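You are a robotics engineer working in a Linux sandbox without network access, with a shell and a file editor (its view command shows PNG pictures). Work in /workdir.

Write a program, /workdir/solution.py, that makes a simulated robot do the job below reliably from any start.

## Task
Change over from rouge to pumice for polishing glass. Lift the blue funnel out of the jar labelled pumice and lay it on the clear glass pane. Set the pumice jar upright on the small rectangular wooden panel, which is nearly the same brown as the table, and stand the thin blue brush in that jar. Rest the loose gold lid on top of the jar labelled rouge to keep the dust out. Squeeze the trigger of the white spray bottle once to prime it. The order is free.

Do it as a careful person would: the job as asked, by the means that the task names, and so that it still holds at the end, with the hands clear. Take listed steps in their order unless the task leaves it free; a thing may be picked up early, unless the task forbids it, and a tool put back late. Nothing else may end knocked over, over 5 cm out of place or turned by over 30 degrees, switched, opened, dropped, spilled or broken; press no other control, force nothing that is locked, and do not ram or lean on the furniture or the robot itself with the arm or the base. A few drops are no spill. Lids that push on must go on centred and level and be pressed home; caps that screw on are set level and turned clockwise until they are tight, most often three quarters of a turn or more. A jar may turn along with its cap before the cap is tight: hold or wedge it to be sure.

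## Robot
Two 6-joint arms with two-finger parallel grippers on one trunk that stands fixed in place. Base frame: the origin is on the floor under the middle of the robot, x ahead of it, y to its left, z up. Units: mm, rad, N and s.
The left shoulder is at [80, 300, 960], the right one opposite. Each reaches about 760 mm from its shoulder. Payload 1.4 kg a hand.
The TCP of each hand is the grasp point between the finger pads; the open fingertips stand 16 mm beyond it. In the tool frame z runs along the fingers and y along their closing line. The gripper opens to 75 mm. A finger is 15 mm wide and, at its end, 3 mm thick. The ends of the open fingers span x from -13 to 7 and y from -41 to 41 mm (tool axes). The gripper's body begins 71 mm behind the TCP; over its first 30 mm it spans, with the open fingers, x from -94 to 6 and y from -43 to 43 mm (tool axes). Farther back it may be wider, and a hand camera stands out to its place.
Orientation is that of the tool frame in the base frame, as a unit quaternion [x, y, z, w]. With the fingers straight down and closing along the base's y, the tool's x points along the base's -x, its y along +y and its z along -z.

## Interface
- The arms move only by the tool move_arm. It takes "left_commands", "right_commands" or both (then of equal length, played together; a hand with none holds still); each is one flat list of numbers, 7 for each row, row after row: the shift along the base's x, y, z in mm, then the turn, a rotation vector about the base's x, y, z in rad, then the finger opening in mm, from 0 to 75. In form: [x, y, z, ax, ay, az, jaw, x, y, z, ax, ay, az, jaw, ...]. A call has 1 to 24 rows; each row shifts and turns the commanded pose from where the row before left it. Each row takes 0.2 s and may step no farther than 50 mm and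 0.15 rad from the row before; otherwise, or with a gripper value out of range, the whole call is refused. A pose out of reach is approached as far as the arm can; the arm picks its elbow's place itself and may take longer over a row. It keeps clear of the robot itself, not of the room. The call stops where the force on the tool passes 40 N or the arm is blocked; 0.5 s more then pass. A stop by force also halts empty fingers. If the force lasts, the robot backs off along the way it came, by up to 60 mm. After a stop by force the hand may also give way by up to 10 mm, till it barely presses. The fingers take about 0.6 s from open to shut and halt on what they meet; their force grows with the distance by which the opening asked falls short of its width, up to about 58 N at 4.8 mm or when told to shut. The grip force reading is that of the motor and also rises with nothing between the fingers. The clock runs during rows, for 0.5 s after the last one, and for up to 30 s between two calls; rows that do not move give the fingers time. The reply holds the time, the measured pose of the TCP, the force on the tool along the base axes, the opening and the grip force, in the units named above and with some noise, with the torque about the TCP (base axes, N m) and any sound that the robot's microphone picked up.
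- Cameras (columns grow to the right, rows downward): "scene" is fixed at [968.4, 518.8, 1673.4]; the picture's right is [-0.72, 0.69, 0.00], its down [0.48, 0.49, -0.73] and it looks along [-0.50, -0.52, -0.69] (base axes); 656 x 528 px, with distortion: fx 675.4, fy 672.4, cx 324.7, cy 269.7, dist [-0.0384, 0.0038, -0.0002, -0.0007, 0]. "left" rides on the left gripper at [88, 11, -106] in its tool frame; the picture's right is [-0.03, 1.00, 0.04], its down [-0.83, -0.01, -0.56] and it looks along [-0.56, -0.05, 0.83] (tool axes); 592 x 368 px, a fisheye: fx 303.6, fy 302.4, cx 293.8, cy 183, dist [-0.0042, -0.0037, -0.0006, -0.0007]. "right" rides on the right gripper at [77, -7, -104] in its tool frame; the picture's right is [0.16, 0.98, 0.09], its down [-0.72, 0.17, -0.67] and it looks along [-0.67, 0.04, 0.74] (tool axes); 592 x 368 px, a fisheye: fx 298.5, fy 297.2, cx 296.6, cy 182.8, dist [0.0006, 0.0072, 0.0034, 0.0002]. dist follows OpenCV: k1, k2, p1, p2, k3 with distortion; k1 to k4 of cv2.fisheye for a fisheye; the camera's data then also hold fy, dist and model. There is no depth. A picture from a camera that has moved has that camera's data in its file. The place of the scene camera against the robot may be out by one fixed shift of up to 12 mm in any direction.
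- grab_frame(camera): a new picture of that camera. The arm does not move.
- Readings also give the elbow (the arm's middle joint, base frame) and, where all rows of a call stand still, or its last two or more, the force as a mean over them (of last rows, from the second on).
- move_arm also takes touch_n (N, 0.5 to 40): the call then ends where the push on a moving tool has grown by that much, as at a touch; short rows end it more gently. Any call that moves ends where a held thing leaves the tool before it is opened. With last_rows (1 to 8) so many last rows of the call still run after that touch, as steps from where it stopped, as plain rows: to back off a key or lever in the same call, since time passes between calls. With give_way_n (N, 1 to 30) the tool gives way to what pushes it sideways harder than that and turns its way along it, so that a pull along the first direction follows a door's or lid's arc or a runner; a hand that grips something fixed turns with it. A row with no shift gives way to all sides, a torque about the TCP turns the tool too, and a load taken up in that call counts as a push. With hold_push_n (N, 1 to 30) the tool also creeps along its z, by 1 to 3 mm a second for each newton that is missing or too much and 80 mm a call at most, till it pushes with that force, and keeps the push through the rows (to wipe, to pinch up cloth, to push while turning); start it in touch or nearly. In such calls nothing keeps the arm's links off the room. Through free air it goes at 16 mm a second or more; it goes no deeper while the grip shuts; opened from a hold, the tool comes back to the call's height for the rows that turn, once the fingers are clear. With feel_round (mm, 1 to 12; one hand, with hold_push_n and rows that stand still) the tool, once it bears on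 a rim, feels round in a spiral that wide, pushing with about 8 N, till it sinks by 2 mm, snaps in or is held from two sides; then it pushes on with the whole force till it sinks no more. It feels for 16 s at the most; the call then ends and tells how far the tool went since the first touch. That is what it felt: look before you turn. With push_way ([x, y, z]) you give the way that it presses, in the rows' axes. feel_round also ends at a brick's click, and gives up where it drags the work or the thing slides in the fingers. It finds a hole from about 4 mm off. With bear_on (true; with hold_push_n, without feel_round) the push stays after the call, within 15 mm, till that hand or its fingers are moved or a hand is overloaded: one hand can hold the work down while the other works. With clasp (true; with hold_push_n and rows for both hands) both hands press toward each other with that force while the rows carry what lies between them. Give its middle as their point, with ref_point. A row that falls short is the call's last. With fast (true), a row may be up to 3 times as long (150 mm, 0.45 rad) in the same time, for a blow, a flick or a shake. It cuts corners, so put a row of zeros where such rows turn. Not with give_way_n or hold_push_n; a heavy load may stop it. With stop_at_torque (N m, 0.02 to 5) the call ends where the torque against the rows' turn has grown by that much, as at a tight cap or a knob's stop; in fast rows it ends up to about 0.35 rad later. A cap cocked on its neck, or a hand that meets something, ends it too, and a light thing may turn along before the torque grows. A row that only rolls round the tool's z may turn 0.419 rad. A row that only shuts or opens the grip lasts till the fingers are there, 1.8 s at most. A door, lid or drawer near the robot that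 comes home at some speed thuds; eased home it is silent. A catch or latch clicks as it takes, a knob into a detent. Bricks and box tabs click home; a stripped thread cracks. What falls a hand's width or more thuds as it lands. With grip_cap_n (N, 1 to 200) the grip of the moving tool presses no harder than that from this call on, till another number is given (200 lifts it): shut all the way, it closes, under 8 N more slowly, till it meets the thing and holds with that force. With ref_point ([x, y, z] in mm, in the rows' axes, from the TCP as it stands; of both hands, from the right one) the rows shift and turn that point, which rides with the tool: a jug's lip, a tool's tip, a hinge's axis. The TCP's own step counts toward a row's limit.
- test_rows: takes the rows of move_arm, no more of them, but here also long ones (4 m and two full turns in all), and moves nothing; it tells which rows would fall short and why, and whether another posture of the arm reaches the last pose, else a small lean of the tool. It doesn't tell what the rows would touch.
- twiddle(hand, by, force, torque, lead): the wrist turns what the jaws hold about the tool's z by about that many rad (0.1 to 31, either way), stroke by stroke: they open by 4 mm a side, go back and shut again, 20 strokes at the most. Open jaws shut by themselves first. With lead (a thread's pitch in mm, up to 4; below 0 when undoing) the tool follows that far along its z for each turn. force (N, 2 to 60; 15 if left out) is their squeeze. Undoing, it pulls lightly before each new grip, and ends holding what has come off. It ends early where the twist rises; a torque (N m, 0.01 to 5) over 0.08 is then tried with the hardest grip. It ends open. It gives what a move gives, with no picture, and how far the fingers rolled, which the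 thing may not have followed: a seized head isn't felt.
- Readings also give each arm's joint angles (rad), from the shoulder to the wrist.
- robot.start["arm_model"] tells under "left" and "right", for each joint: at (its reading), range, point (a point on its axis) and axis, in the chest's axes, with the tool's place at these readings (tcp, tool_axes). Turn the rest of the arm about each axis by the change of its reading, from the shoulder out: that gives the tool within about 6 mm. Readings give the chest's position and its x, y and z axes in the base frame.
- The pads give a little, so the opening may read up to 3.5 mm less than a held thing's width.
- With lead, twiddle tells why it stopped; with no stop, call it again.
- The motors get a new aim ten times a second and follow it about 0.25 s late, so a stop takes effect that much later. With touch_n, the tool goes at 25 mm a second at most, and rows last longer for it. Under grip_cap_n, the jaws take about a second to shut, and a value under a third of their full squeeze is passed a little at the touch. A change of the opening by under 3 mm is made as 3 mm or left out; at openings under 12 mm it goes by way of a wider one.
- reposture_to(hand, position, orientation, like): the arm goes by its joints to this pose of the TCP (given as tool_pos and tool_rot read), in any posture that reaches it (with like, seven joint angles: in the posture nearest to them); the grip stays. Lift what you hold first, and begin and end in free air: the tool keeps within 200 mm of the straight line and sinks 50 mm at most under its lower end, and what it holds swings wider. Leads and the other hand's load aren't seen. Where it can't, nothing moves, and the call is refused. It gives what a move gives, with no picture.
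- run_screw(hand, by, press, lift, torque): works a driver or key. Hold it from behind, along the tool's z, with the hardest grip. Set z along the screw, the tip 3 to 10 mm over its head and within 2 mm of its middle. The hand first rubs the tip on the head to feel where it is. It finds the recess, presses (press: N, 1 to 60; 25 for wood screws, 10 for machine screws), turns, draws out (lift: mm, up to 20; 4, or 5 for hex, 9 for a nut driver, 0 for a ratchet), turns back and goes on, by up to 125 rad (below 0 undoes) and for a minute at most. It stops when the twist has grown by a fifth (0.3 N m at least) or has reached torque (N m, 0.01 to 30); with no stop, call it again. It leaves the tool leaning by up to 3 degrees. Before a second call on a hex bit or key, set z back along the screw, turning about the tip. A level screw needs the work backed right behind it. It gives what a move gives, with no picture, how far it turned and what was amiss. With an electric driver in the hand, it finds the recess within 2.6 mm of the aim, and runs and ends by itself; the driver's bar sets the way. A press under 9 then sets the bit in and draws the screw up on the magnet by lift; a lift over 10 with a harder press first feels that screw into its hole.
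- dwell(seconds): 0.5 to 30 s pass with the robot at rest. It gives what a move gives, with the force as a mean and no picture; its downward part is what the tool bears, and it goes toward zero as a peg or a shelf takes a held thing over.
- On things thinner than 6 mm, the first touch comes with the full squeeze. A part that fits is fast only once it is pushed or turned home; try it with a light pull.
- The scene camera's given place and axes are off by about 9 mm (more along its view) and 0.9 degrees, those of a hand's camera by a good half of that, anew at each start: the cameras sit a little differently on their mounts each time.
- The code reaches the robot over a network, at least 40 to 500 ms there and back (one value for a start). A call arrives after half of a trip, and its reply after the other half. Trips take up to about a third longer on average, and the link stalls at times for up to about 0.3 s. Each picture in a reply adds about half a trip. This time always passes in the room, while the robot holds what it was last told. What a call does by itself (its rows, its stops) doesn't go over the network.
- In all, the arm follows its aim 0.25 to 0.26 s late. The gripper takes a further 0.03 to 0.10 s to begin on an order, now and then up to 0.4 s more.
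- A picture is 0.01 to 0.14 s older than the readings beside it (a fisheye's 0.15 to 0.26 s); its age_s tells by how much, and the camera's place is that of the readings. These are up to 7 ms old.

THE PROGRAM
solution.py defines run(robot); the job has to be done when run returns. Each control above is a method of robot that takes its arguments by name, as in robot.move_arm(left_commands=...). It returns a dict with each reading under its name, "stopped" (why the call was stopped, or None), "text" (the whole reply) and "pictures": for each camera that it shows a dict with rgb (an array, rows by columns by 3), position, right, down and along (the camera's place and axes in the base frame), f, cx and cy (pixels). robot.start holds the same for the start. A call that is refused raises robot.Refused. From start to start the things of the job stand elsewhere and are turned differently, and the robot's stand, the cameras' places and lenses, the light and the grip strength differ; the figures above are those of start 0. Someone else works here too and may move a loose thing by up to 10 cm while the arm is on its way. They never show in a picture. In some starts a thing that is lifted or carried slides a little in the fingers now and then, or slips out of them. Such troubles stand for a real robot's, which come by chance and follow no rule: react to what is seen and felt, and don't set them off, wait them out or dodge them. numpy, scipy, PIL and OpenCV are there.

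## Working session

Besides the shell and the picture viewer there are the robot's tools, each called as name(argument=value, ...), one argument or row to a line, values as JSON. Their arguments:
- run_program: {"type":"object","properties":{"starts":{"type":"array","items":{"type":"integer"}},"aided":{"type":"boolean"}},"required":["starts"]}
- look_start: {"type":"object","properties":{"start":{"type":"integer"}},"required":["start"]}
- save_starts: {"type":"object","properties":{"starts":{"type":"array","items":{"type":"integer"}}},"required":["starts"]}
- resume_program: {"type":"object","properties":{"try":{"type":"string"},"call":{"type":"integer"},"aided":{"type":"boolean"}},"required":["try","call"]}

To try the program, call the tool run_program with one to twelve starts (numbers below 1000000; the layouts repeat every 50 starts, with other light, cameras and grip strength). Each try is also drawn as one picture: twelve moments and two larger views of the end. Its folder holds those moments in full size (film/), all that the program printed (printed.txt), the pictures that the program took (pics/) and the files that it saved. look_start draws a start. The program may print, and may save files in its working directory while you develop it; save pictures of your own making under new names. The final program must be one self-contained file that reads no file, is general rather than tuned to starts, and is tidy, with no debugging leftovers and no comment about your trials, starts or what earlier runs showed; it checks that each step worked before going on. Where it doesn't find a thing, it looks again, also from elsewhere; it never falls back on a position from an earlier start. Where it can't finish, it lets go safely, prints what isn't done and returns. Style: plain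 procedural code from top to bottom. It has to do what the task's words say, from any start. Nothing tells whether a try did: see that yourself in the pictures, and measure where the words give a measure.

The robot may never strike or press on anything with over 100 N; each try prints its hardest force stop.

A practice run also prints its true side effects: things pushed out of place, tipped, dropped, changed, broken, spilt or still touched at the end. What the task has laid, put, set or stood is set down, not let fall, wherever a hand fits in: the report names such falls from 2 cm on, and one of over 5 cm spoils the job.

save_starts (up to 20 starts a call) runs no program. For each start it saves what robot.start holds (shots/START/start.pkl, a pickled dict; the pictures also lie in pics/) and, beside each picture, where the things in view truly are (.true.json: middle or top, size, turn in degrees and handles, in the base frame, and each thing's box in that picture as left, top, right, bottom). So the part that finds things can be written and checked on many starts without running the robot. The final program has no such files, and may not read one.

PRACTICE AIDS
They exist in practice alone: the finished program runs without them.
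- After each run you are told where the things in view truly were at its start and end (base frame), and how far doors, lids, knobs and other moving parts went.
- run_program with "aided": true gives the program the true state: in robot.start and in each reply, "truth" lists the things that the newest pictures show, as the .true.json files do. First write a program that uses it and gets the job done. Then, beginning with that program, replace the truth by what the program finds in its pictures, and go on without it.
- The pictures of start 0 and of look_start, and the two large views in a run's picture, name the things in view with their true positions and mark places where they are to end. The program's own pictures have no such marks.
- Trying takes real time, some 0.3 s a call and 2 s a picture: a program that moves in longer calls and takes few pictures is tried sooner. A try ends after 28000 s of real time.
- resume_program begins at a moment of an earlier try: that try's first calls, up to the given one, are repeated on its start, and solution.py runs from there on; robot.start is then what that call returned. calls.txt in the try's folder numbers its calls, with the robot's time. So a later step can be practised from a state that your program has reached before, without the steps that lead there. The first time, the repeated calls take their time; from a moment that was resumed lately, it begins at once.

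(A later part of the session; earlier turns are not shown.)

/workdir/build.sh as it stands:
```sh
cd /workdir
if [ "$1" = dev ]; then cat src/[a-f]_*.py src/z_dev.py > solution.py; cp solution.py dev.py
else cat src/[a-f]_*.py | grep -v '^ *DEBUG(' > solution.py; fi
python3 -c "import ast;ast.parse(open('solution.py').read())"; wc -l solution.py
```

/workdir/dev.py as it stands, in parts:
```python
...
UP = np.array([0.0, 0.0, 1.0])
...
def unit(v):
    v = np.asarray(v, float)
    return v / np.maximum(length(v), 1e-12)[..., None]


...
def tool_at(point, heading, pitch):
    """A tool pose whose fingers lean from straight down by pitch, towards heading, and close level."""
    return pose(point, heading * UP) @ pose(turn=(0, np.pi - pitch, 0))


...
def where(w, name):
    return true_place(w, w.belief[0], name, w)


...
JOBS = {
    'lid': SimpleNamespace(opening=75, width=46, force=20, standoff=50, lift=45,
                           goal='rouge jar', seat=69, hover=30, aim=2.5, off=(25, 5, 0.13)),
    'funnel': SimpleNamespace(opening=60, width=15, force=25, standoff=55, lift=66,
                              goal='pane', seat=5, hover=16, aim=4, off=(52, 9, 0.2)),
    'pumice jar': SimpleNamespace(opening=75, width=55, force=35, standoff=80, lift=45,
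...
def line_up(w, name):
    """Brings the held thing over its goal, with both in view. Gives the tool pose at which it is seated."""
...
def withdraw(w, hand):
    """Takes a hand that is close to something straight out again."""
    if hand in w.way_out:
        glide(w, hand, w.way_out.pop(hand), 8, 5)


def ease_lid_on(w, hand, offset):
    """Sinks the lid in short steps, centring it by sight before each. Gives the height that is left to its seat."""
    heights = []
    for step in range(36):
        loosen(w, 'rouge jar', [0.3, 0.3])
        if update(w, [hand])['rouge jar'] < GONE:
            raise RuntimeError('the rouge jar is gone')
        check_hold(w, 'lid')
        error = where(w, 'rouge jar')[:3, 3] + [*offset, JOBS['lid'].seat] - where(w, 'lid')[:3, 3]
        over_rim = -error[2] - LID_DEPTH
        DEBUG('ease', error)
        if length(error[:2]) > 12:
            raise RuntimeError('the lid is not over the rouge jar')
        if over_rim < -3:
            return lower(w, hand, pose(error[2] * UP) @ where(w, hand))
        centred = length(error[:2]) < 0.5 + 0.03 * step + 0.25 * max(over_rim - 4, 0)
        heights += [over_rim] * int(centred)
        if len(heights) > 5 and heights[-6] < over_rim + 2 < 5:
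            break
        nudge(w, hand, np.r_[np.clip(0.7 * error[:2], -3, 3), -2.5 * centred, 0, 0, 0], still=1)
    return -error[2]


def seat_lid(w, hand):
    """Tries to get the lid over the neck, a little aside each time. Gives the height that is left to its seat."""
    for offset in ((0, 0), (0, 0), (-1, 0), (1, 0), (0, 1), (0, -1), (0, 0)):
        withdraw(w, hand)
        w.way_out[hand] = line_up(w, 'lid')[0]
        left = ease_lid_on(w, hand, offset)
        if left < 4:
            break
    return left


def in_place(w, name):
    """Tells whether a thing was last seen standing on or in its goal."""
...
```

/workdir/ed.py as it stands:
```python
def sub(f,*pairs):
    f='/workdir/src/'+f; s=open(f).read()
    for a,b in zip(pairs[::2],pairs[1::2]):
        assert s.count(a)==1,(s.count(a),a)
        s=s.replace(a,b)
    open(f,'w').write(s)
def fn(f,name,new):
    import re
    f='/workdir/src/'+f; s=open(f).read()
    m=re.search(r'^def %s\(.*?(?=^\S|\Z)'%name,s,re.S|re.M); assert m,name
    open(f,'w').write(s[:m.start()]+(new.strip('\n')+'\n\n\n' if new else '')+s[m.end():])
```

run_program(
  starts=[3,6,8,9,10,11],
  aided=true,
)

```text
start 3: the program ran to its end; ended at 381 s after 247 calls; force stops 0; side effects: none; picture: runs/013_start3/film.png
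truly, at the start (base frame, mm): spray bottle trigger middle [526.0, 16.0, 1113.0], turned to -0.0 degrees (shut 0.0, open 20.0); funnel middle [605.0, 251.0, 976.0], turned -95.0 degrees; spare glass pane middle [830.0, 272.0, 890.0], turned -103.0 degrees; jar of pumice middle [606.0, 261.0, 927.0], turned -95.0 degrees; spare floor panel middle [675.0, 513.0, 893.0], turned -59.0 degrees; art brush middle [588.0, 417.0, 893.0], turned 171.0 degrees; lid middle [450.0, -6.0, 895.0], turned -55.0 degrees; jar of rouge middle [462.0, 172.0, 927.0], turned -117.0 degrees; rubber stamp middle [616.0, -137.0, 927.0], turned -47.0 degrees; cloth drawer middle [603.0, 131.0, 749.0], slid to 0.0 (shut 0.0, open 330.0); spray bottle middle [538.0, -19.0, 1023.0], turned -71.0 degrees
truly, at the end (base frame, mm): spray bottle trigger middle [525.0, 18.0, 1113.0], turned to -0.0 degrees (shut 0.0, open 20.0); funnel middle [820.0, 262.0, 955.0], turned -94.0 degrees; spare glass pane middle [830.0, 272.0, 890.0], turned -103.0 degrees; jar of pumice middle [678.0, 516.0, 937.0], turned -72.0 degrees; spare floor panel middle [675.0, 513.0, 893.0], turned -59.0 degrees; art brush middle [702.0, 524.0, 1003.0], turned -161.0 degrees; lid middle [459.0, 173.0, 965.0], turned -44.0 degrees; jar of rouge middle [459.0, 173.0, 927.0], turned -118.0 degrees
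truly, parts that move: spray bottle trigger turns from 0 (shut) to 20 (open) degrees: -0 at the start, -0 to 20 on the way, -0 at the end; cloth drawer slides from 0 (shut) to 330 (open) mm: 0 at the start, 0 to 0 on the way, 0 at the end; zero button slides from 0 (shut) to 4 (open) mm: -0 at the start, -0 to -0 on the way, -0 at the end; mains switch turns from 0 (shut) to 48 (open) degrees: 48 at the start, 48 to 48 on the way, 48 at the end; speed dial turns from 0 (shut) to 90 (open) degrees: 0 at the start, 0 to 0 on the way, 0 at the end; model lamp switch turns from 0 (shut) to 48 (open) degrees: 48 at the start, 48 to 48 on the way, 48 at the end; slotter clutch switch turns from 0 (shut) to 48 (open) degrees: -0 at the start, -0 to -0 on the way, -0 at the end; start button slides from 0 (shut) to 4 (open) mm: -0 at the start, -0 to -0 on the way, -0 at the end

start 6: the program ran to its end; ended at 383 s after 216 calls; force stops 0; side effects: none; picture: runs/013_start6/film.png
truly, at the start (base frame, mm): spray bottle trigger middle [658.0, -291.0, 1108.0], turned to -0.0 degrees (shut 0.0, open 20.0); funnel middle [591.0, -4.0, 971.0], turned -94.0 degrees; spare glass pane middle [744.0, -45.0, 885.0], turned -178.0 degrees; jar of pumice middle [592.0, 6.0, 921.0], turned -94.0 degrees; spare floor panel middle [644.0, 185.0, 887.0], turned -166.0 degrees; art brush middle [506.0, 77.0, 887.0], turned 73.0 degrees; lid middle [441.0, -270.0, 890.0], turned -115.0 degrees; jar of rouge middle [579.0, -148.0, 921.0], turned 50.0 degrees; spares drawer middle [629.0, 414.0, 744.0], slid to 0.0 (shut 0.0, open 330.0); open tin of wax middle [553.0, 570.0, 892.0], turned -94.0 degrees; spray bottle middle [629.0, -314.0, 1017.0], turned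 -142.0 degrees; rubber stamp middle [641.0, -424.0, 921.0], turned -106.0 degrees; cloth drawer middle [590.0, -125.0, 744.0], slid to 0.0 (shut 0.0, open 330.0); brass title plate middle [756.0, 475.0, 885.0], turned -97.0 degrees; paint brush middle [810.0, 270.0, 891.0], turned -96.0 degrees
truly, at the end (base frame, mm): spray bottle trigger middle [659.0, -291.0, 1108.0], turned to -0.0 degrees (shut 0.0, open 20.0); funnel middle [743.0, -55.0, 950.0], turned -107.0 degrees; spare glass pane middle [744.0, -45.0, 885.0], turned -178.0 degrees; jar of pumice middle [644.0, 185.0, 931.0], turned -63.0 degrees; spare floor panel middle [644.0, 185.0, 887.0], turned -166.0 degrees; art brush middle [668.0, 181.0, 998.0], turned 170.0 degrees; lid middle [579.0, -150.0, 959.0], turned -103.0 degrees; jar of rouge middle [579.0, -150.0, 921.0], turned 50.0 degrees; open tin of wax middle [553.0, 570.0, 892.0], turned -94.0 degrees; spray bottle middle [630.0, -313.0, 1017.0], turned -142.0 degrees
truly, parts that move: spray bottle trigger turns from 0 (shut) to 20 (open) degrees: -0 at the start, -0 to 20 on the way, -0 at the end; spares drawer slides from 0 (shut) to 330 (open) mm: 0 at the start, 0 to 0 on the way, 0 at the end; cloth drawer slides from 0 (shut) to 330 (open) mm: 0 at the start, 0 to 0 on the way, 0 at the end; zero button slides from 0 (shut) to 4 (open) mm: -0 at the start, -0 to -0 on the way, -0 at the end; model lamp switch turns from 0 (shut) to 48 (open) degrees: 48 at the start, 48 to 48 on the way, 48 at the end; speed dial turns from 0 (shut) to 90 (open) degrees: 0 at the start, 0 to 0 on the way, 0 at the end; start button slides from 0 (shut) to 4 (open) mm: -0 at the start, -0 to -0 on the way, -0 at the end; mains switch turns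 from 0 (shut) to 48 (open) degrees: 48 at the start, 48 to 48 on the way, 48 at the end

start 8: the program ran to its end; ended at 289 s after 200 calls; force stops 0; side effects: none; picture: runs/013_start8/film.png
truly, at the start (base frame, mm): spray bottle trigger middle [534.0, -210.0, 1097.0], turned to -0.0 degrees (shut 0.0, open 20.0); funnel middle [548.0, 57.0, 960.0], turned -93.0 degrees; spare glass pane middle [755.0, 66.0, 874.0], turned 56.0 degrees; jar of pumice middle [548.0, 67.0, 911.0], turned -93.0 degrees; spare floor panel middle [623.0, 357.0, 877.0], turned -51.0 degrees; art brush middle [410.0, 255.0, 876.0], turned -84.0 degrees; lid middle [416.0, -213.0, 879.0], turned -61.0 degrees; jar of rouge middle [457.0, -110.0, 911.0], turned -27.0 degrees; spray bottle middle [528.0, -246.0, 1006.0], turned -101.0 degrees; rubber stamp middle [615.0, -356.0, 911.0], turned -84.0 degrees; spares drawer middle [579.0, 476.0, 733.0], slid to 0.0 (shut 0.0, open 330.0); cloth drawer middle [549.0, -63.0, 733.0], slid to 0.0 (shut 0.0, open 330.0); open tin of wax middle [499.0, 631.0, 882.0], turned -93.0 degrees; sponge middle [679.0, -165.0, 888.0]; index card middle [711.0, -403.0, 873.0], turned -93.0 degrees
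truly, at the end (base frame, mm): spray bottle trigger middle [534.0, -208.0, 1097.0], turned to -0.0 degrees (shut 0.0, open 20.0); funnel middle [750.0, 60.0, 939.0], turned -86.0 degrees; spare glass pane middle [755.0, 66.0, 874.0], turned 56.0 degrees; jar of pumice middle [624.0, 359.0, 921.0], turned -63.0 degrees; spare floor panel middle [623.0, 357.0, 877.0], turned -51.0 degrees; art brush middle [649.0, 364.0, 988.0], turned -166.0 degrees; lid middle [453.0, -111.0, 949.0], turned -51.0 degrees; jar of rouge middle [453.0, -111.0, 911.0], turned -26.0 degrees; spray bottle middle [528.0, -244.0, 1006.0], turned -100.0 degrees; open tin of wax middle [499.0, 631.0, 882.0], turned -93.0 degrees; rubber stamp middle [615.0, -356.0, 911.0], turned -84.0 degrees
truly, parts that move: spray bottle trigger turns from 0 (shut) to 20 (open) degrees: -0 at the start, -0 to 20 on the way, -0 at the end; spares drawer slides from 0 (shut) to 330 (open) mm: 0 at the start, 0 to 0 on the way, 0 at the end; cloth drawer slides from 0 (shut) to 330 (open) mm: 0 at the start, 0 to 0 on the way, 0 at the end; model lamp switch turns from 0 (shut) to 48 (open) degrees: 48 at the start, 48 to 48 on the way, 48 at the end; zero button slides from 0 (shut) to 4 (open) mm: -0 at the start, -0 to -0 on the way, -0 at the end; speed dial turns from 0 (shut) to 90 (open) degrees: 0 at the start, 0 to 0 on the way, 0 at the end; stop button slides from 0 (shut) to 4 (open) mm: -0 at the start, -0 to -0 on the way, -0 at the end; start button slides from 0 (shut) to 4 (open) mm: -0 at the start, -0 to -0 on the way, -0 at the end

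start 9: the program ran to its end; ended at 279 s after 192 calls; force stops 0; side effects: none; picture: runs/013_start9/film.png
truly, at the start (base frame, mm): spray bottle trigger middle [515.0, -196.0, 1105.0], turned to -0.0 degrees (shut 0.0, open 20.0); funnel middle [541.0, 29.0, 968.0], turned -93.0 degrees; spare glass pane middle [726.0, 51.0, 882.0], turned -43.0 degrees; jar of pumice middle [542.0, 39.0, 919.0], turned -93.0 degrees; spare floor panel middle [610.0, 229.0, 885.0], turned -58.0 degrees; art brush middle [432.0, 172.0, 885.0], turned 83.0 degrees; lid middle [414.0, -228.0, 887.0], turned -58.0 degrees; jar of rouge middle [438.0, -148.0, 919.0], turned 18.0 degrees; spray bottle middle [498.0, -228.0, 1015.0], turned -118.0 degrees; rubber stamp middle [563.0, -382.0, 919.0], turned -99.0 degrees; spares drawer middle [570.0, 448.0, 741.0], slid to 0.0 (shut 0.0, open 330.0); cloth drawer middle [543.0, -91.0, 741.0], slid to 0.0 (shut 0.0, open 330.0); open tin of wax middle [490.0, 602.0, 890.0], turned -93.0 degrees; sponge middle [681.0, -208.0, 896.0]; index card middle [706.0, -430.0, 881.0], turned -93.0 degrees; brass title plate middle [695.0, 512.0, 882.0], turned -96.0 degrees
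truly, at the end (base frame, mm): spray bottle trigger middle [518.0, -194.0, 1105.0], turned to -0.0 degrees (shut 0.0, open 20.0); funnel middle [728.0, 40.0, 947.0], turned -85.0 degrees; spare glass pane middle [726.0, 51.0, 882.0], turned -43.0 degrees; jar of pumice middle [613.0, 229.0, 929.0], turned -74.0 degrees; spare floor panel middle [610.0, 229.0, 885.0], turned -58.0 degrees; art brush middle [638.0, 225.0, 996.0], turned 175.0 degrees; lid middle [437.0, -149.0, 957.0], turned -49.0 degrees; jar of rouge middle [437.0, -149.0, 919.0], turned 18.0 degrees; spray bottle middle [500.0, -225.0, 1015.0], turned -120.0 degrees; open tin of wax middle [490.0, 602.0, 890.0], turned -93.0 degrees; rubber stamp middle [563.0, -382.0, 919.0], turned -99.0 degrees
truly, parts that move: spray bottle trigger turns from 0 (shut) to 20 (open) degrees: -0 at the start, -0 to 20 on the way, -0 at the end; spares drawer slides from 0 (shut) to 330 (open) mm: 0 at the start, 0 to 0 on the way, 0 at the end; cloth drawer slides from 0 (shut) to 330 (open) mm: 0 at the start, 0 to 0 on the way, 0 at the end; model lamp switch turns from 0 (shut) to 48 (open) degrees: 48 at the start, 48 to 48 on the way, 48 at the end; zero button slides from 0 (shut) to 4 (open) mm: -0 at the start, -0 to -0 on the way, -0 at the end; speed dial turns from 0 (shut) to 90 (open) degrees: 0 at the start, 0 to 0 on the way, 0 at the end; stop button slides from 0 (shut) to 4 (open) mm: -0 at the start, -0 to -0 on the way, -0 at the end; start button slides from 0 (shut) to 4 (open) mm: -0 at the start, -0 to -0 on the way, -0 at the end

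start 10: the program ran to its end; ended at 293 s after 202 calls; force stops 0; side effects: none; picture: runs/013_start10/film.png
truly, at the start (base frame, mm): spray bottle trigger middle [491.0, -204.0, 1101.0], turned to -0.0 degrees (shut 0.0, open 20.0); funnel middle [555.0, 47.0, 964.0], turned -97.0 degrees; spare glass pane middle [758.0, 144.0, 878.0], turned -135.0 degrees; jar of pumice middle [556.0, 57.0, 915.0], turned -97.0 degrees; spare floor panel middle [557.0, 211.0, 881.0], turned 71.0 degrees; art brush middle [479.0, 256.0, 881.0], turned -104.0 degrees; lid middle [391.0, -203.0, 883.0], turned -156.0 degrees; jar of rouge middle [487.0, -110.0, 915.0], turned -30.0 degrees; spray bottle middle [519.0, -226.0, 1011.0], turned -38.0 degrees; cloth drawer middle [549.0, -74.0, 737.0], slid to 0.0 (shut 0.0, open 330.0); rubber stamp middle [648.0, -317.0, 915.0], turned -110.0 degrees; spares drawer middle [611.0, 463.0, 737.0], slid to 0.0 (shut 0.0, open 330.0); open tin of wax middle [541.0, 622.0, 886.0], turned -97.0 degrees; index card middle [690.0, -422.0, 877.0], turned -97.0 degrees; sponge middle [702.0, -101.0, 892.0]
truly, at the end (base frame, mm): spray bottle trigger middle [490.0, -204.0, 1101.0], turned to -0.0 degrees (shut 0.0, open 20.0); funnel middle [765.0, 135.0, 943.0], turned -83.0 degrees; spare glass pane middle [758.0, 144.0, 878.0], turned -135.0 degrees; jar of pumice middle [560.0, 212.0, 925.0], turned -81.0 degrees; spare floor panel middle [557.0, 211.0, 881.0], turned 71.0 degrees; art brush middle [584.0, 203.0, 992.0], turned 160.0 degrees; lid middle [484.0, -112.0, 953.0], turned -148.0 degrees; jar of rouge middle [484.0, -112.0, 915.0], turned -30.0 degrees; spray bottle middle [519.0,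 -226.0, 1011.0], turned -37.0 degrees; open tin of wax middle [541.0, 622.0, 886.0], turned -97.0 degrees
truly, parts that move: spray bottle trigger turns from 0 (shut) to 20 (open) degrees: -0 at the start, -0 to 20 on the way, -0 at the end; cloth drawer slides from 0 (shut) to 330 (open) mm: 0 at the start, 0 to 0 on the way, 0 at the end; spares drawer slides from 0 (shut) to 330 (open) mm: 0 at the start, 0 to 0 on the way, 0 at the end; model lamp switch turns from 0 (shut) to 48 (open) degrees: 48 at the start, 48 to 48 on the way, 48 at the end; zero button slides from 0 (shut) to 4 (open) mm: -0 at the start, -0 to -0 on the way, -0 at the end; speed dial turns from 0 (shut) to 90 (open) degrees: 0 at the start, 0 to 0 on the way, 0 at the end; stop button slides from 0 (shut) to 4 (open) mm: -0 at the start, -0 to -0 on the way, -0 at the end; start button slides from 0 (shut) to 4 (open) mm: -0 at the start, -0 to -0 on the way, -0 at the end

start 11: the program ran to its end; ended at 336 s after 193 calls; force stops 0; side effects: none; picture: runs/013_start11/film.png
truly, at the start (base frame, mm): spray bottle trigger middle [603.0, -211.0, 1098.0], turned to -0.0 degrees (shut 0.0, open 20.0); funnel middle [553.0, 56.0, 962.0], turned -84.0 degrees; spare glass pane middle [733.0, 71.0, 876.0], turned -77.0 degrees; jar of pumice middle [552.0, 66.0, 912.0], turned -84.0 degrees; spare floor panel middle [589.0, 226.0, 878.0], turned -46.0 degrees; art brush middle [420.0, 198.0, 878.0], turned -92.0 degrees; lid middle [463.0, -214.0, 881.0], turned -117.0 degrees; jar of rouge middle [450.0, -70.0, 912.0], turned 142.0 degrees; spares drawer middle [514.0, 474.0, 734.0], slid to 0.0 (shut 0.0, open 330.0); spray bottle middle [603.0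, -248.0, 1008.0], turned -91.0 degrees; open tin of wax middle [410.0, 614.0, 883.0], turned -84.0 degrees; rubber stamp middle [666.0, -339.0, 912.0], turned -46.0 degrees; cloth drawer middle [574.0, -62.0, 734.0], slid to 0.0 (shut 0.0, open 330.0); brass title plate middle [627.0, 558.0, 876.0], turned -87.0 degrees; paint brush middle [708.0, 426.0, 881.0], turned -117.0 degrees
truly, at the end (base frame, mm): spray bottle trigger middle [603.0, -208.0, 1098.0], turned to -0.0 degrees (shut 0.0, open 20.0); funnel middle [738.0, 59.0, 941.0], turned -77.0 degrees; spare glass pane middle [733.0, 71.0, 876.0], turned -77.0 degrees; jar of pumice middle [594.0, 226.0, 922.0], turned -65.0 degrees; spare floor panel middle [589.0, 226.0, 878.0], turned -46.0 degrees; art brush middle [619.0, 225.0, 989.0], turned 178.0 degrees; lid middle [449.0, -71.0, 950.0], turned -98.0 degrees; jar of rouge middle [449.0, -71.0, 912.0], turned 142.0 degrees; open tin of wax middle [410.0, 614.0, 883.0], turned -84.0 degrees; spray bottle middle [603.0, -245.0, 1008.0], turned -91.0 degrees
truly, parts that move: spray bottle trigger turns from 0 (shut) to 20 (open) degrees: -0 at the start, -0 to 20 on the way, -0 at the end; spares drawer slides from 0 (shut) to 330 (open) mm: 0 at the start, 0 to 0 on the way, 0 at the end; cloth drawer slides from 0 (shut) to 330 (open) mm: 0 at the start, 0 to 0 on the way, 0 at the end; stop button slides from 0 (shut) to 4 (open) mm: -0 at the start, -0 to -0 on the way, -0 at the end; start button slides from 0 (shut) to 4 (open) mm: -0 at the start, -0 to -0 on the way, -0 at the end; speed dial turns from 0 (shut) to 90 (open) degrees: 0 at the start, 0 to 0 on the way, 0 at the end; mains switch turns from 0 (shut) to 48 (open) degrees: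 48 at the start, 48 to 48 on the way, 48 at the end; zero button slides from 0 (shut) to 4 (open) mm: -0 at the start, -0 to -0 on the way, -0 at the end
```

```bash
cd /workdir; cat > sm.sh <<'E'
# short summary of dev runs: bash sm.sh 013
for d in runs/$1_start*; do echo "== $d $(cat $d/printed.txt | tr '\n' ';' | cut -c1-300)"; sed 's/,\? play \[[^]]*\]//' $d/dbg.txt | grep -E "trouble|MOVED|short|Error|travel|^ *[0-9]{2,} found.* 0\.[0-8]" | cut -c1-150 | head -${2:-8}; grep -E "seated|shut bottle|end cpu" $d/dbg.txt | awk '{printf "%s %s; ", $3, $NF}'; echo "ease $(grep -c ease $d/dbg.txt)"; done
E
bash sm.sh 013; for s in 8 10 3; do sed 's/,\? play \[[^]]*\]//' runs/013_start$s/dbg.txt | sed -n '/line up lid/,/in place lid/p' | cut -c1-150; done
```

```text
== runs/013_start10 
 17 found lid 2.53 [387.1 -203.1 0.05]
 17 found panel 1.76 [554.2 210.6 0.02]
      saw BRUSH -0.05 [583.4 200.7 114.6] MOVED 0.35
lid 1.95; bottle 51.10; funnel -0.53; pumice -1.10; brush -0.31; cpu 134.96; ease 16
== runs/013_start11 
 17 found lid 3.12 [460.9 -212.5 0.08]
      saw LID 0.36 [2.9 -0.24 19.0], ROUGE JAR 0.33 [447.7 -68.4 0.04] MOVED 0.46
      saw BRUSH 0.27 [-0.40 0.10 10.5], PUMICE JAR 0.24 [590.2 227.3 9.5] MOVED 0.45
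      saw BRUSH 0.06 [614.1 227.9 113.2] MOVED 0.40
lid 0.96; bottle 50.20; funnel -0.53; pumice -0.92; brush 2.68; cpu 131.42; ease 11
== runs/013_start3 
 17 found lid 2.84 [449.5 -0.74 0.05]
 17 found pane 0.92 [828.2 280.6 0.02]
      saw BRUSH -0.08 [697.6 549.4 114.0] MOVED 0.23
lid 0.86; bottle 51.70; funnel 1.11; pumice -0.70; brush 2.77; cpu 131.89; ease 20
== runs/013_start6 
 17 found pane 1.25 [744.0 -43.2 0.01]
      saw BRUSH 0.09 [668.1 183.9 114.6] MOVED 0.47
lid 1.78; bottle 50.30; funnel 0.49; pumice 1.94; brush 0.10; cpu 133.10; ease 17
== runs/013_start8 
 17 found lid 3.28 [411.3 -211.4 0.03]
      saw BRUSH 0.07 [649.2 364.2 115.7] MOVED 0.49
lid 1.52; bottle 52.00; funnel -0.64; pumice -0.53; brush 0.36; cpu 137.13; ease 13
== runs/013_start9 
 17 found lid 2.38 [410.4 -226.8 0.16]
      saw BRUSH 0.10 [633.9 227.6 113.0] MOVED 0.46
lid 1.39; bottle 48.80; funnel -0.41; pumice -0.56; brush 0.07; cpu 129.17; ease 13
 38 line up lid [42.3 100.4 55.7 -0.00 -0.00 0.20]
      saw LID 0.33 [3.5 -0.11 17.1], ROUGE JAR 0.40 [453.0 -108.8 -0.05]
 40 line up lid [-0.73 2.6 -11.3 -0.01 0.02 0.01]
 42 ease [-1.1 -0.48 -33.7] tilt 0.2 true [0, 0, -33] 1
 44 ease [-0.21 -0.12 -30.4] tilt 0.1 true [1, 0, -30] 1
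 46 ease [-0.28 -0.12 -28.1] tilt 0.0 true [1, 1, -27] 1
 48 ease [-0.32 -0.15 -25.7] tilt 0.1 true [1, 1, -25] 1
 50 ease [0.41 0.14 -21.8] tilt 0.1 true [2, 1, -21] 1
 52 ease [0.55 0.25 -19.4] tilt 0.2 true [2, 1, -19] 1
 54 ease [-0.12 -0.72 -18.2] tilt 0.3 true [1, 0, -18] 1
 56 ease [-0.02 -0.65 -16.0] tilt 0.1 true [1, 0, -15] 1
 58 ease [0.35 -0.35 -12.6] tilt 0.0 true [2, 0, -12] 1
 60 ease [-0.19 -0.63 -11.9] tilt 0.2 true [1, 0, -11] 1
 62 ease [0.12 -0.52 -9.3] tilt 0.2 true [1, 0, -8] 1
 64 ease [0.19 -0.56 -7.1] tilt 0.3 true [1, 0, -6] 1
 66 ease [0.01 -0.51 -5.2] tilt 0.5 true [1, 0, -4] 1
 70 lower [5.2 3.0 1.2 1.1 1.5]
 70 seated lid 1.52
      saw LID 0.40 [452.8 -107.6 69.7]
 74 in place lid [1.1 0.47 0.74] 0.02
 29 line up lid [95.3 90.6 53.9 -0.00 0.00 0.13]
      saw LID 0.29 [3.2 0.05 17.2], ROUGE JAR 0.40 [483.8 -111.5 -0.16]
 32 line up lid [3.5 2.6 -14.0 -0.01 -0.00 0.00]
      saw LID 0.24 [3.2 0.03 17.2], ROUGE JAR 0.40 [483.8 -111.7 -0.15]
 35 line up lid [-0.82 -0.98 -0.15 -0.01 0.00 -0.00]
 36 ease [-0.78 -1.1 -30.3] tilt 0.4 true [1, -1, -29] 1
 38 ease [1.0 -0.33 -26.0] tilt 0.3 true [3, 0, -25] 1
 40 ease [0.79 -0.34 -23.4] tilt 0.3 true [2, 0, -22] 1
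 42 ease [0.34 -0.69 -22.7] tilt 0.2 true [2, 0, -21] 1
 44 ease [-0.23 -0.83 -18.8] tilt 0.2 true [1, -1, -18] 1
 46 ease [-0.13 -0.80 -15.6] tilt 0.3 true [1, -1, -14] 1
 48 ease [1.1 -0.27 -10.8] tilt 0.9 true [2, 0, -9] 2
 50 ease [1.2 -0.11 -10.9] tilt 1.0 true [2, 0, -9] 2
 52 ease [0.97 0.37 -10.8] tilt 0.9 true [2, 0, -9] 2
 54 ease [0.91 0.24 -10.7] tilt 0.9 true [2, 0, -9] 2
 56 ease [-1.2 -0.77 -11.7] tilt 0.4 true [0, 0, -10] 1
 58 ease [-1.4 -0.83 -11.8] tilt 0.3 true [0, 0, -10] 1
 60 ease [-1.4 -0.89 -11.8] tilt 0.3 true [0, 0, -10] 1
 62 ease [0.10 0.03 -8.2] tilt 1.1 true [1, 0, -6] 2
 64 ease [0.32 0.08 -6.2] tilt 1.2 true [1, 0, -4] 2
 66 ease [-0.21 -0.28 -3.8] tilt 0.9 true [-1, -1, -1] 2
 69 lower [3.8 2.4 2.3 1.9]
 69 seated lid 1.95
      saw LID 0.37 [482.2 -112.6 70.5]
 73 in place lid [0.63 0.53 1.7] 0.02
 39 line up lid [10.6 178.6 52.8 -0.00 -0.00 0.16]
      saw LID 0.24 [6.1 -0.11 16.6], ROUGE JAR 0.31 [459.3 178.1 -0.03]
 41 line up lid [-0.17 1.7 -7.9 0.00 0.00 -0.00]
 43 ease [0.14 0.46 -31.6] tilt 0.1 true [2, 0, -31] 1
 45 ease [-0.21 0.63 -29.7] tilt 0.2 true [1, 0, -29] 1
 47 ease [0.10 0.01 -27.0] tilt 1.2 true [2, -1, -26] 1
 49 ease [-0.14 -0.01 -25.5] tilt 1.7 true [1, -1, -24] 1
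 51 ease [0.11 -0.03 -22.5] tilt 0.7 true [2, -1, -22] 1
 53 ease [-0.60 -0.04 -21.1] tilt 0.8 true [1, -1, -20] 1
 55 ease [-0.55 -0.52 -18.6] tilt 1.1 true [1, -1, -18] 1
 57 ease [0.75 -0.96 -14.7] tilt 1.0 true [2, -1, -14] 1
 59 ease [0.78 -1.0 -14.7] tilt 1.0 true [2, -1, -14] 1
 61 ease [0.59 -0.86 -14.7] tilt 1.1 true [2, -1, -14] 1
 63 ease [-1.7 -0.18 -16.1] tilt 1.5 true [0, -1, -15] 1
 65 ease [-1.5 -0.32 -16.0] tilt 1.5 true [0, -1, -15] 1
 67 ease [0.01 -0.74 -11.5] tilt 1.0 true [2, -1, -11] 1
 69 ease [0.08 -0.80 -9.7] tilt 1.3 true [1, -1, -9] 1
 71 ease [-2.2 -0.15 -9.4] tilt 1.8 true [-1, -1, -9] 0
 73 ease [-2.0 -0.29 -9.5] tilt 1.9 true [-1, -1, -9] 0
 75 ease [-1.8 -0.19 -9.7] tilt 2.1 true [-1, 0, -9] 0
 77 ease [-1.0 -0.48 -9.6] tilt 2.2 true [0, -1, -9] 0
 79 ease [-0.77 0.02 -9.6] tilt 2.1 true [1, 0, -8] 1
 81 ease [1.3 0.47 -5.9] tilt 2.1 true [2, 0, -5] 0
 86 lower [5.9 4.4 2.4 0.84 0.95 0.86]
 86 seated lid 0.86
      saw LID 0.42 [458.5 178.3 69.5]
 90 in place lid [1.7 -1.0 0.52] 0.03
```

View /workdir/runs/013_start3/film.png

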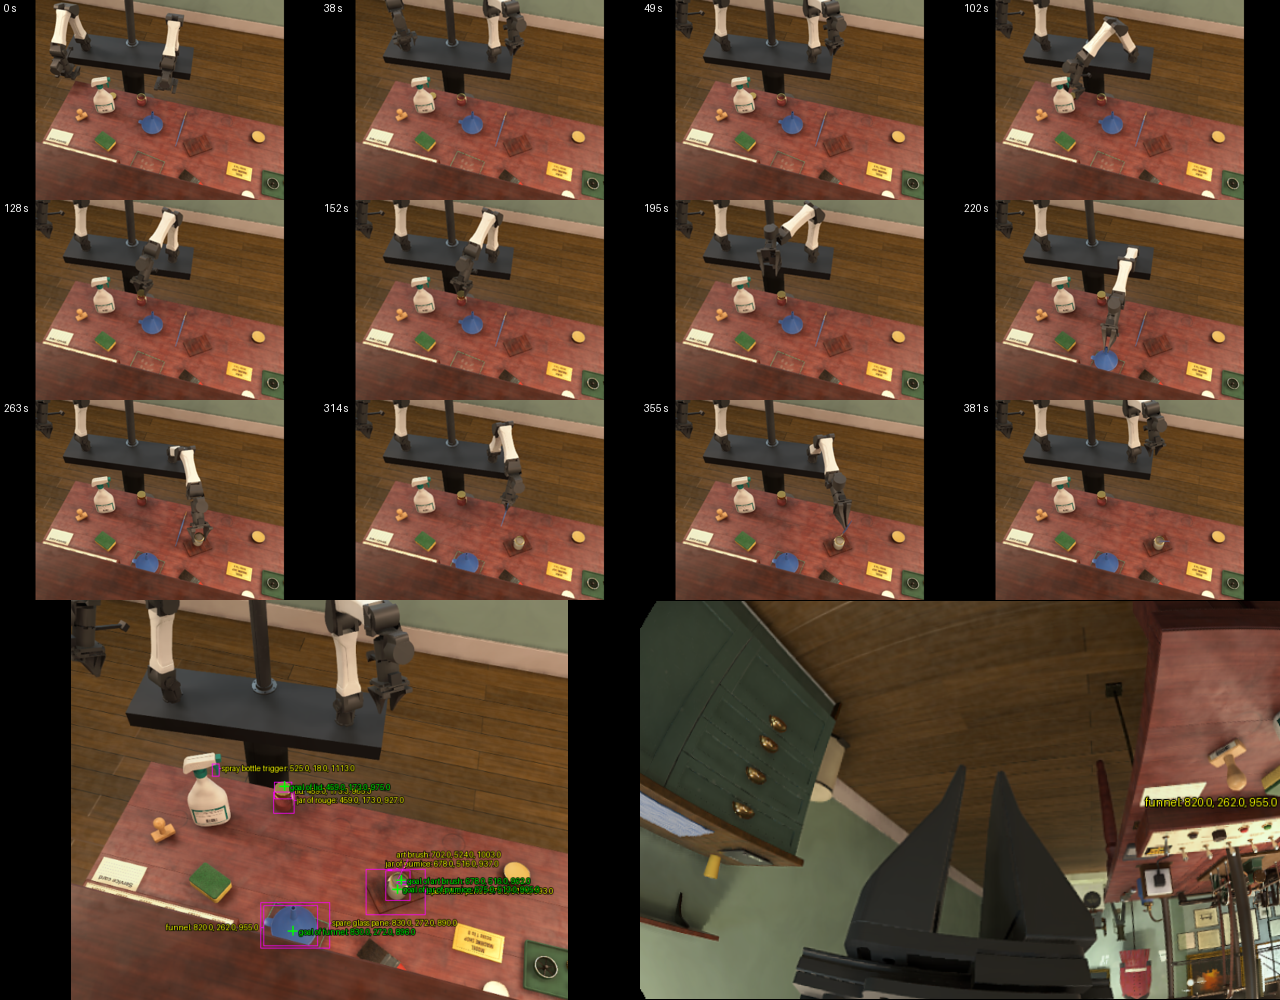

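```bash
cd /workdir; python3 - <<'E'
from ed import *
fn('f_job.py','seat_lid','''
def seat_lid(w, hand):
    """Tries to get the lid over the neck, a little aside each time. Gives the height that is left to its seat."""
    for ahead, aside in ((1.2, 0), (1.2, 0), (0, 0), (2.4, 0), (1.2, 1.2), (1.2, -1.2), (1.2, 0)):
        withdraw(w, hand)
        w.way_out[hand] = line_up(w, 'lid')[0]
        sideways = unit(where(w, hand)[:3, 1] * [1, 1, 0])
        left = ease_lid_on(w, hand, ahead * np.cross(sideways, UP) + aside * sideways)
        if left < 4:
            break
    return left
''')
sub('f_job.py',"+ [*offset, JOBS['lid'].seat] - where","+ offset + JOBS['lid'].seat * UP - where")
E
bash build.sh dev; python3 -c "
from dev import *
t=tool_at((0,0,0),0,0.4); print(np.cross(t[:3,1],UP))"; sed -i 's/|^ \*\[0-9\]{2,} found.\* 0\\.\[0-8\]/|found [a-z ]* 0(\\.[0-8]| )/' sm.sh; cat sm.sh
```

```text
1438 solution.py
[1. 0. 0.]
# short summary of dev runs: bash sm.sh 013
for d in runs/$1_start*; do echo "== $d $(cat $d/printed.txt | tr '\n' ';' | cut -c1-300)"; sed 's/,\? play \[[^]]*\]//' $d/dbg.txt | grep -E "trouble|MOVED|short|Error|travel|found [a-z ]* 0(\.[0-8]| )" | cut -c1-150 | head -${2:-8}; grep -E "seated|shut bottle|end cpu" $d/dbg.txt | awk '{printf "%s %s; ", $3, $NF}'; echo "ease $(grep -c ease $d/dbg.txt)"; done
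```

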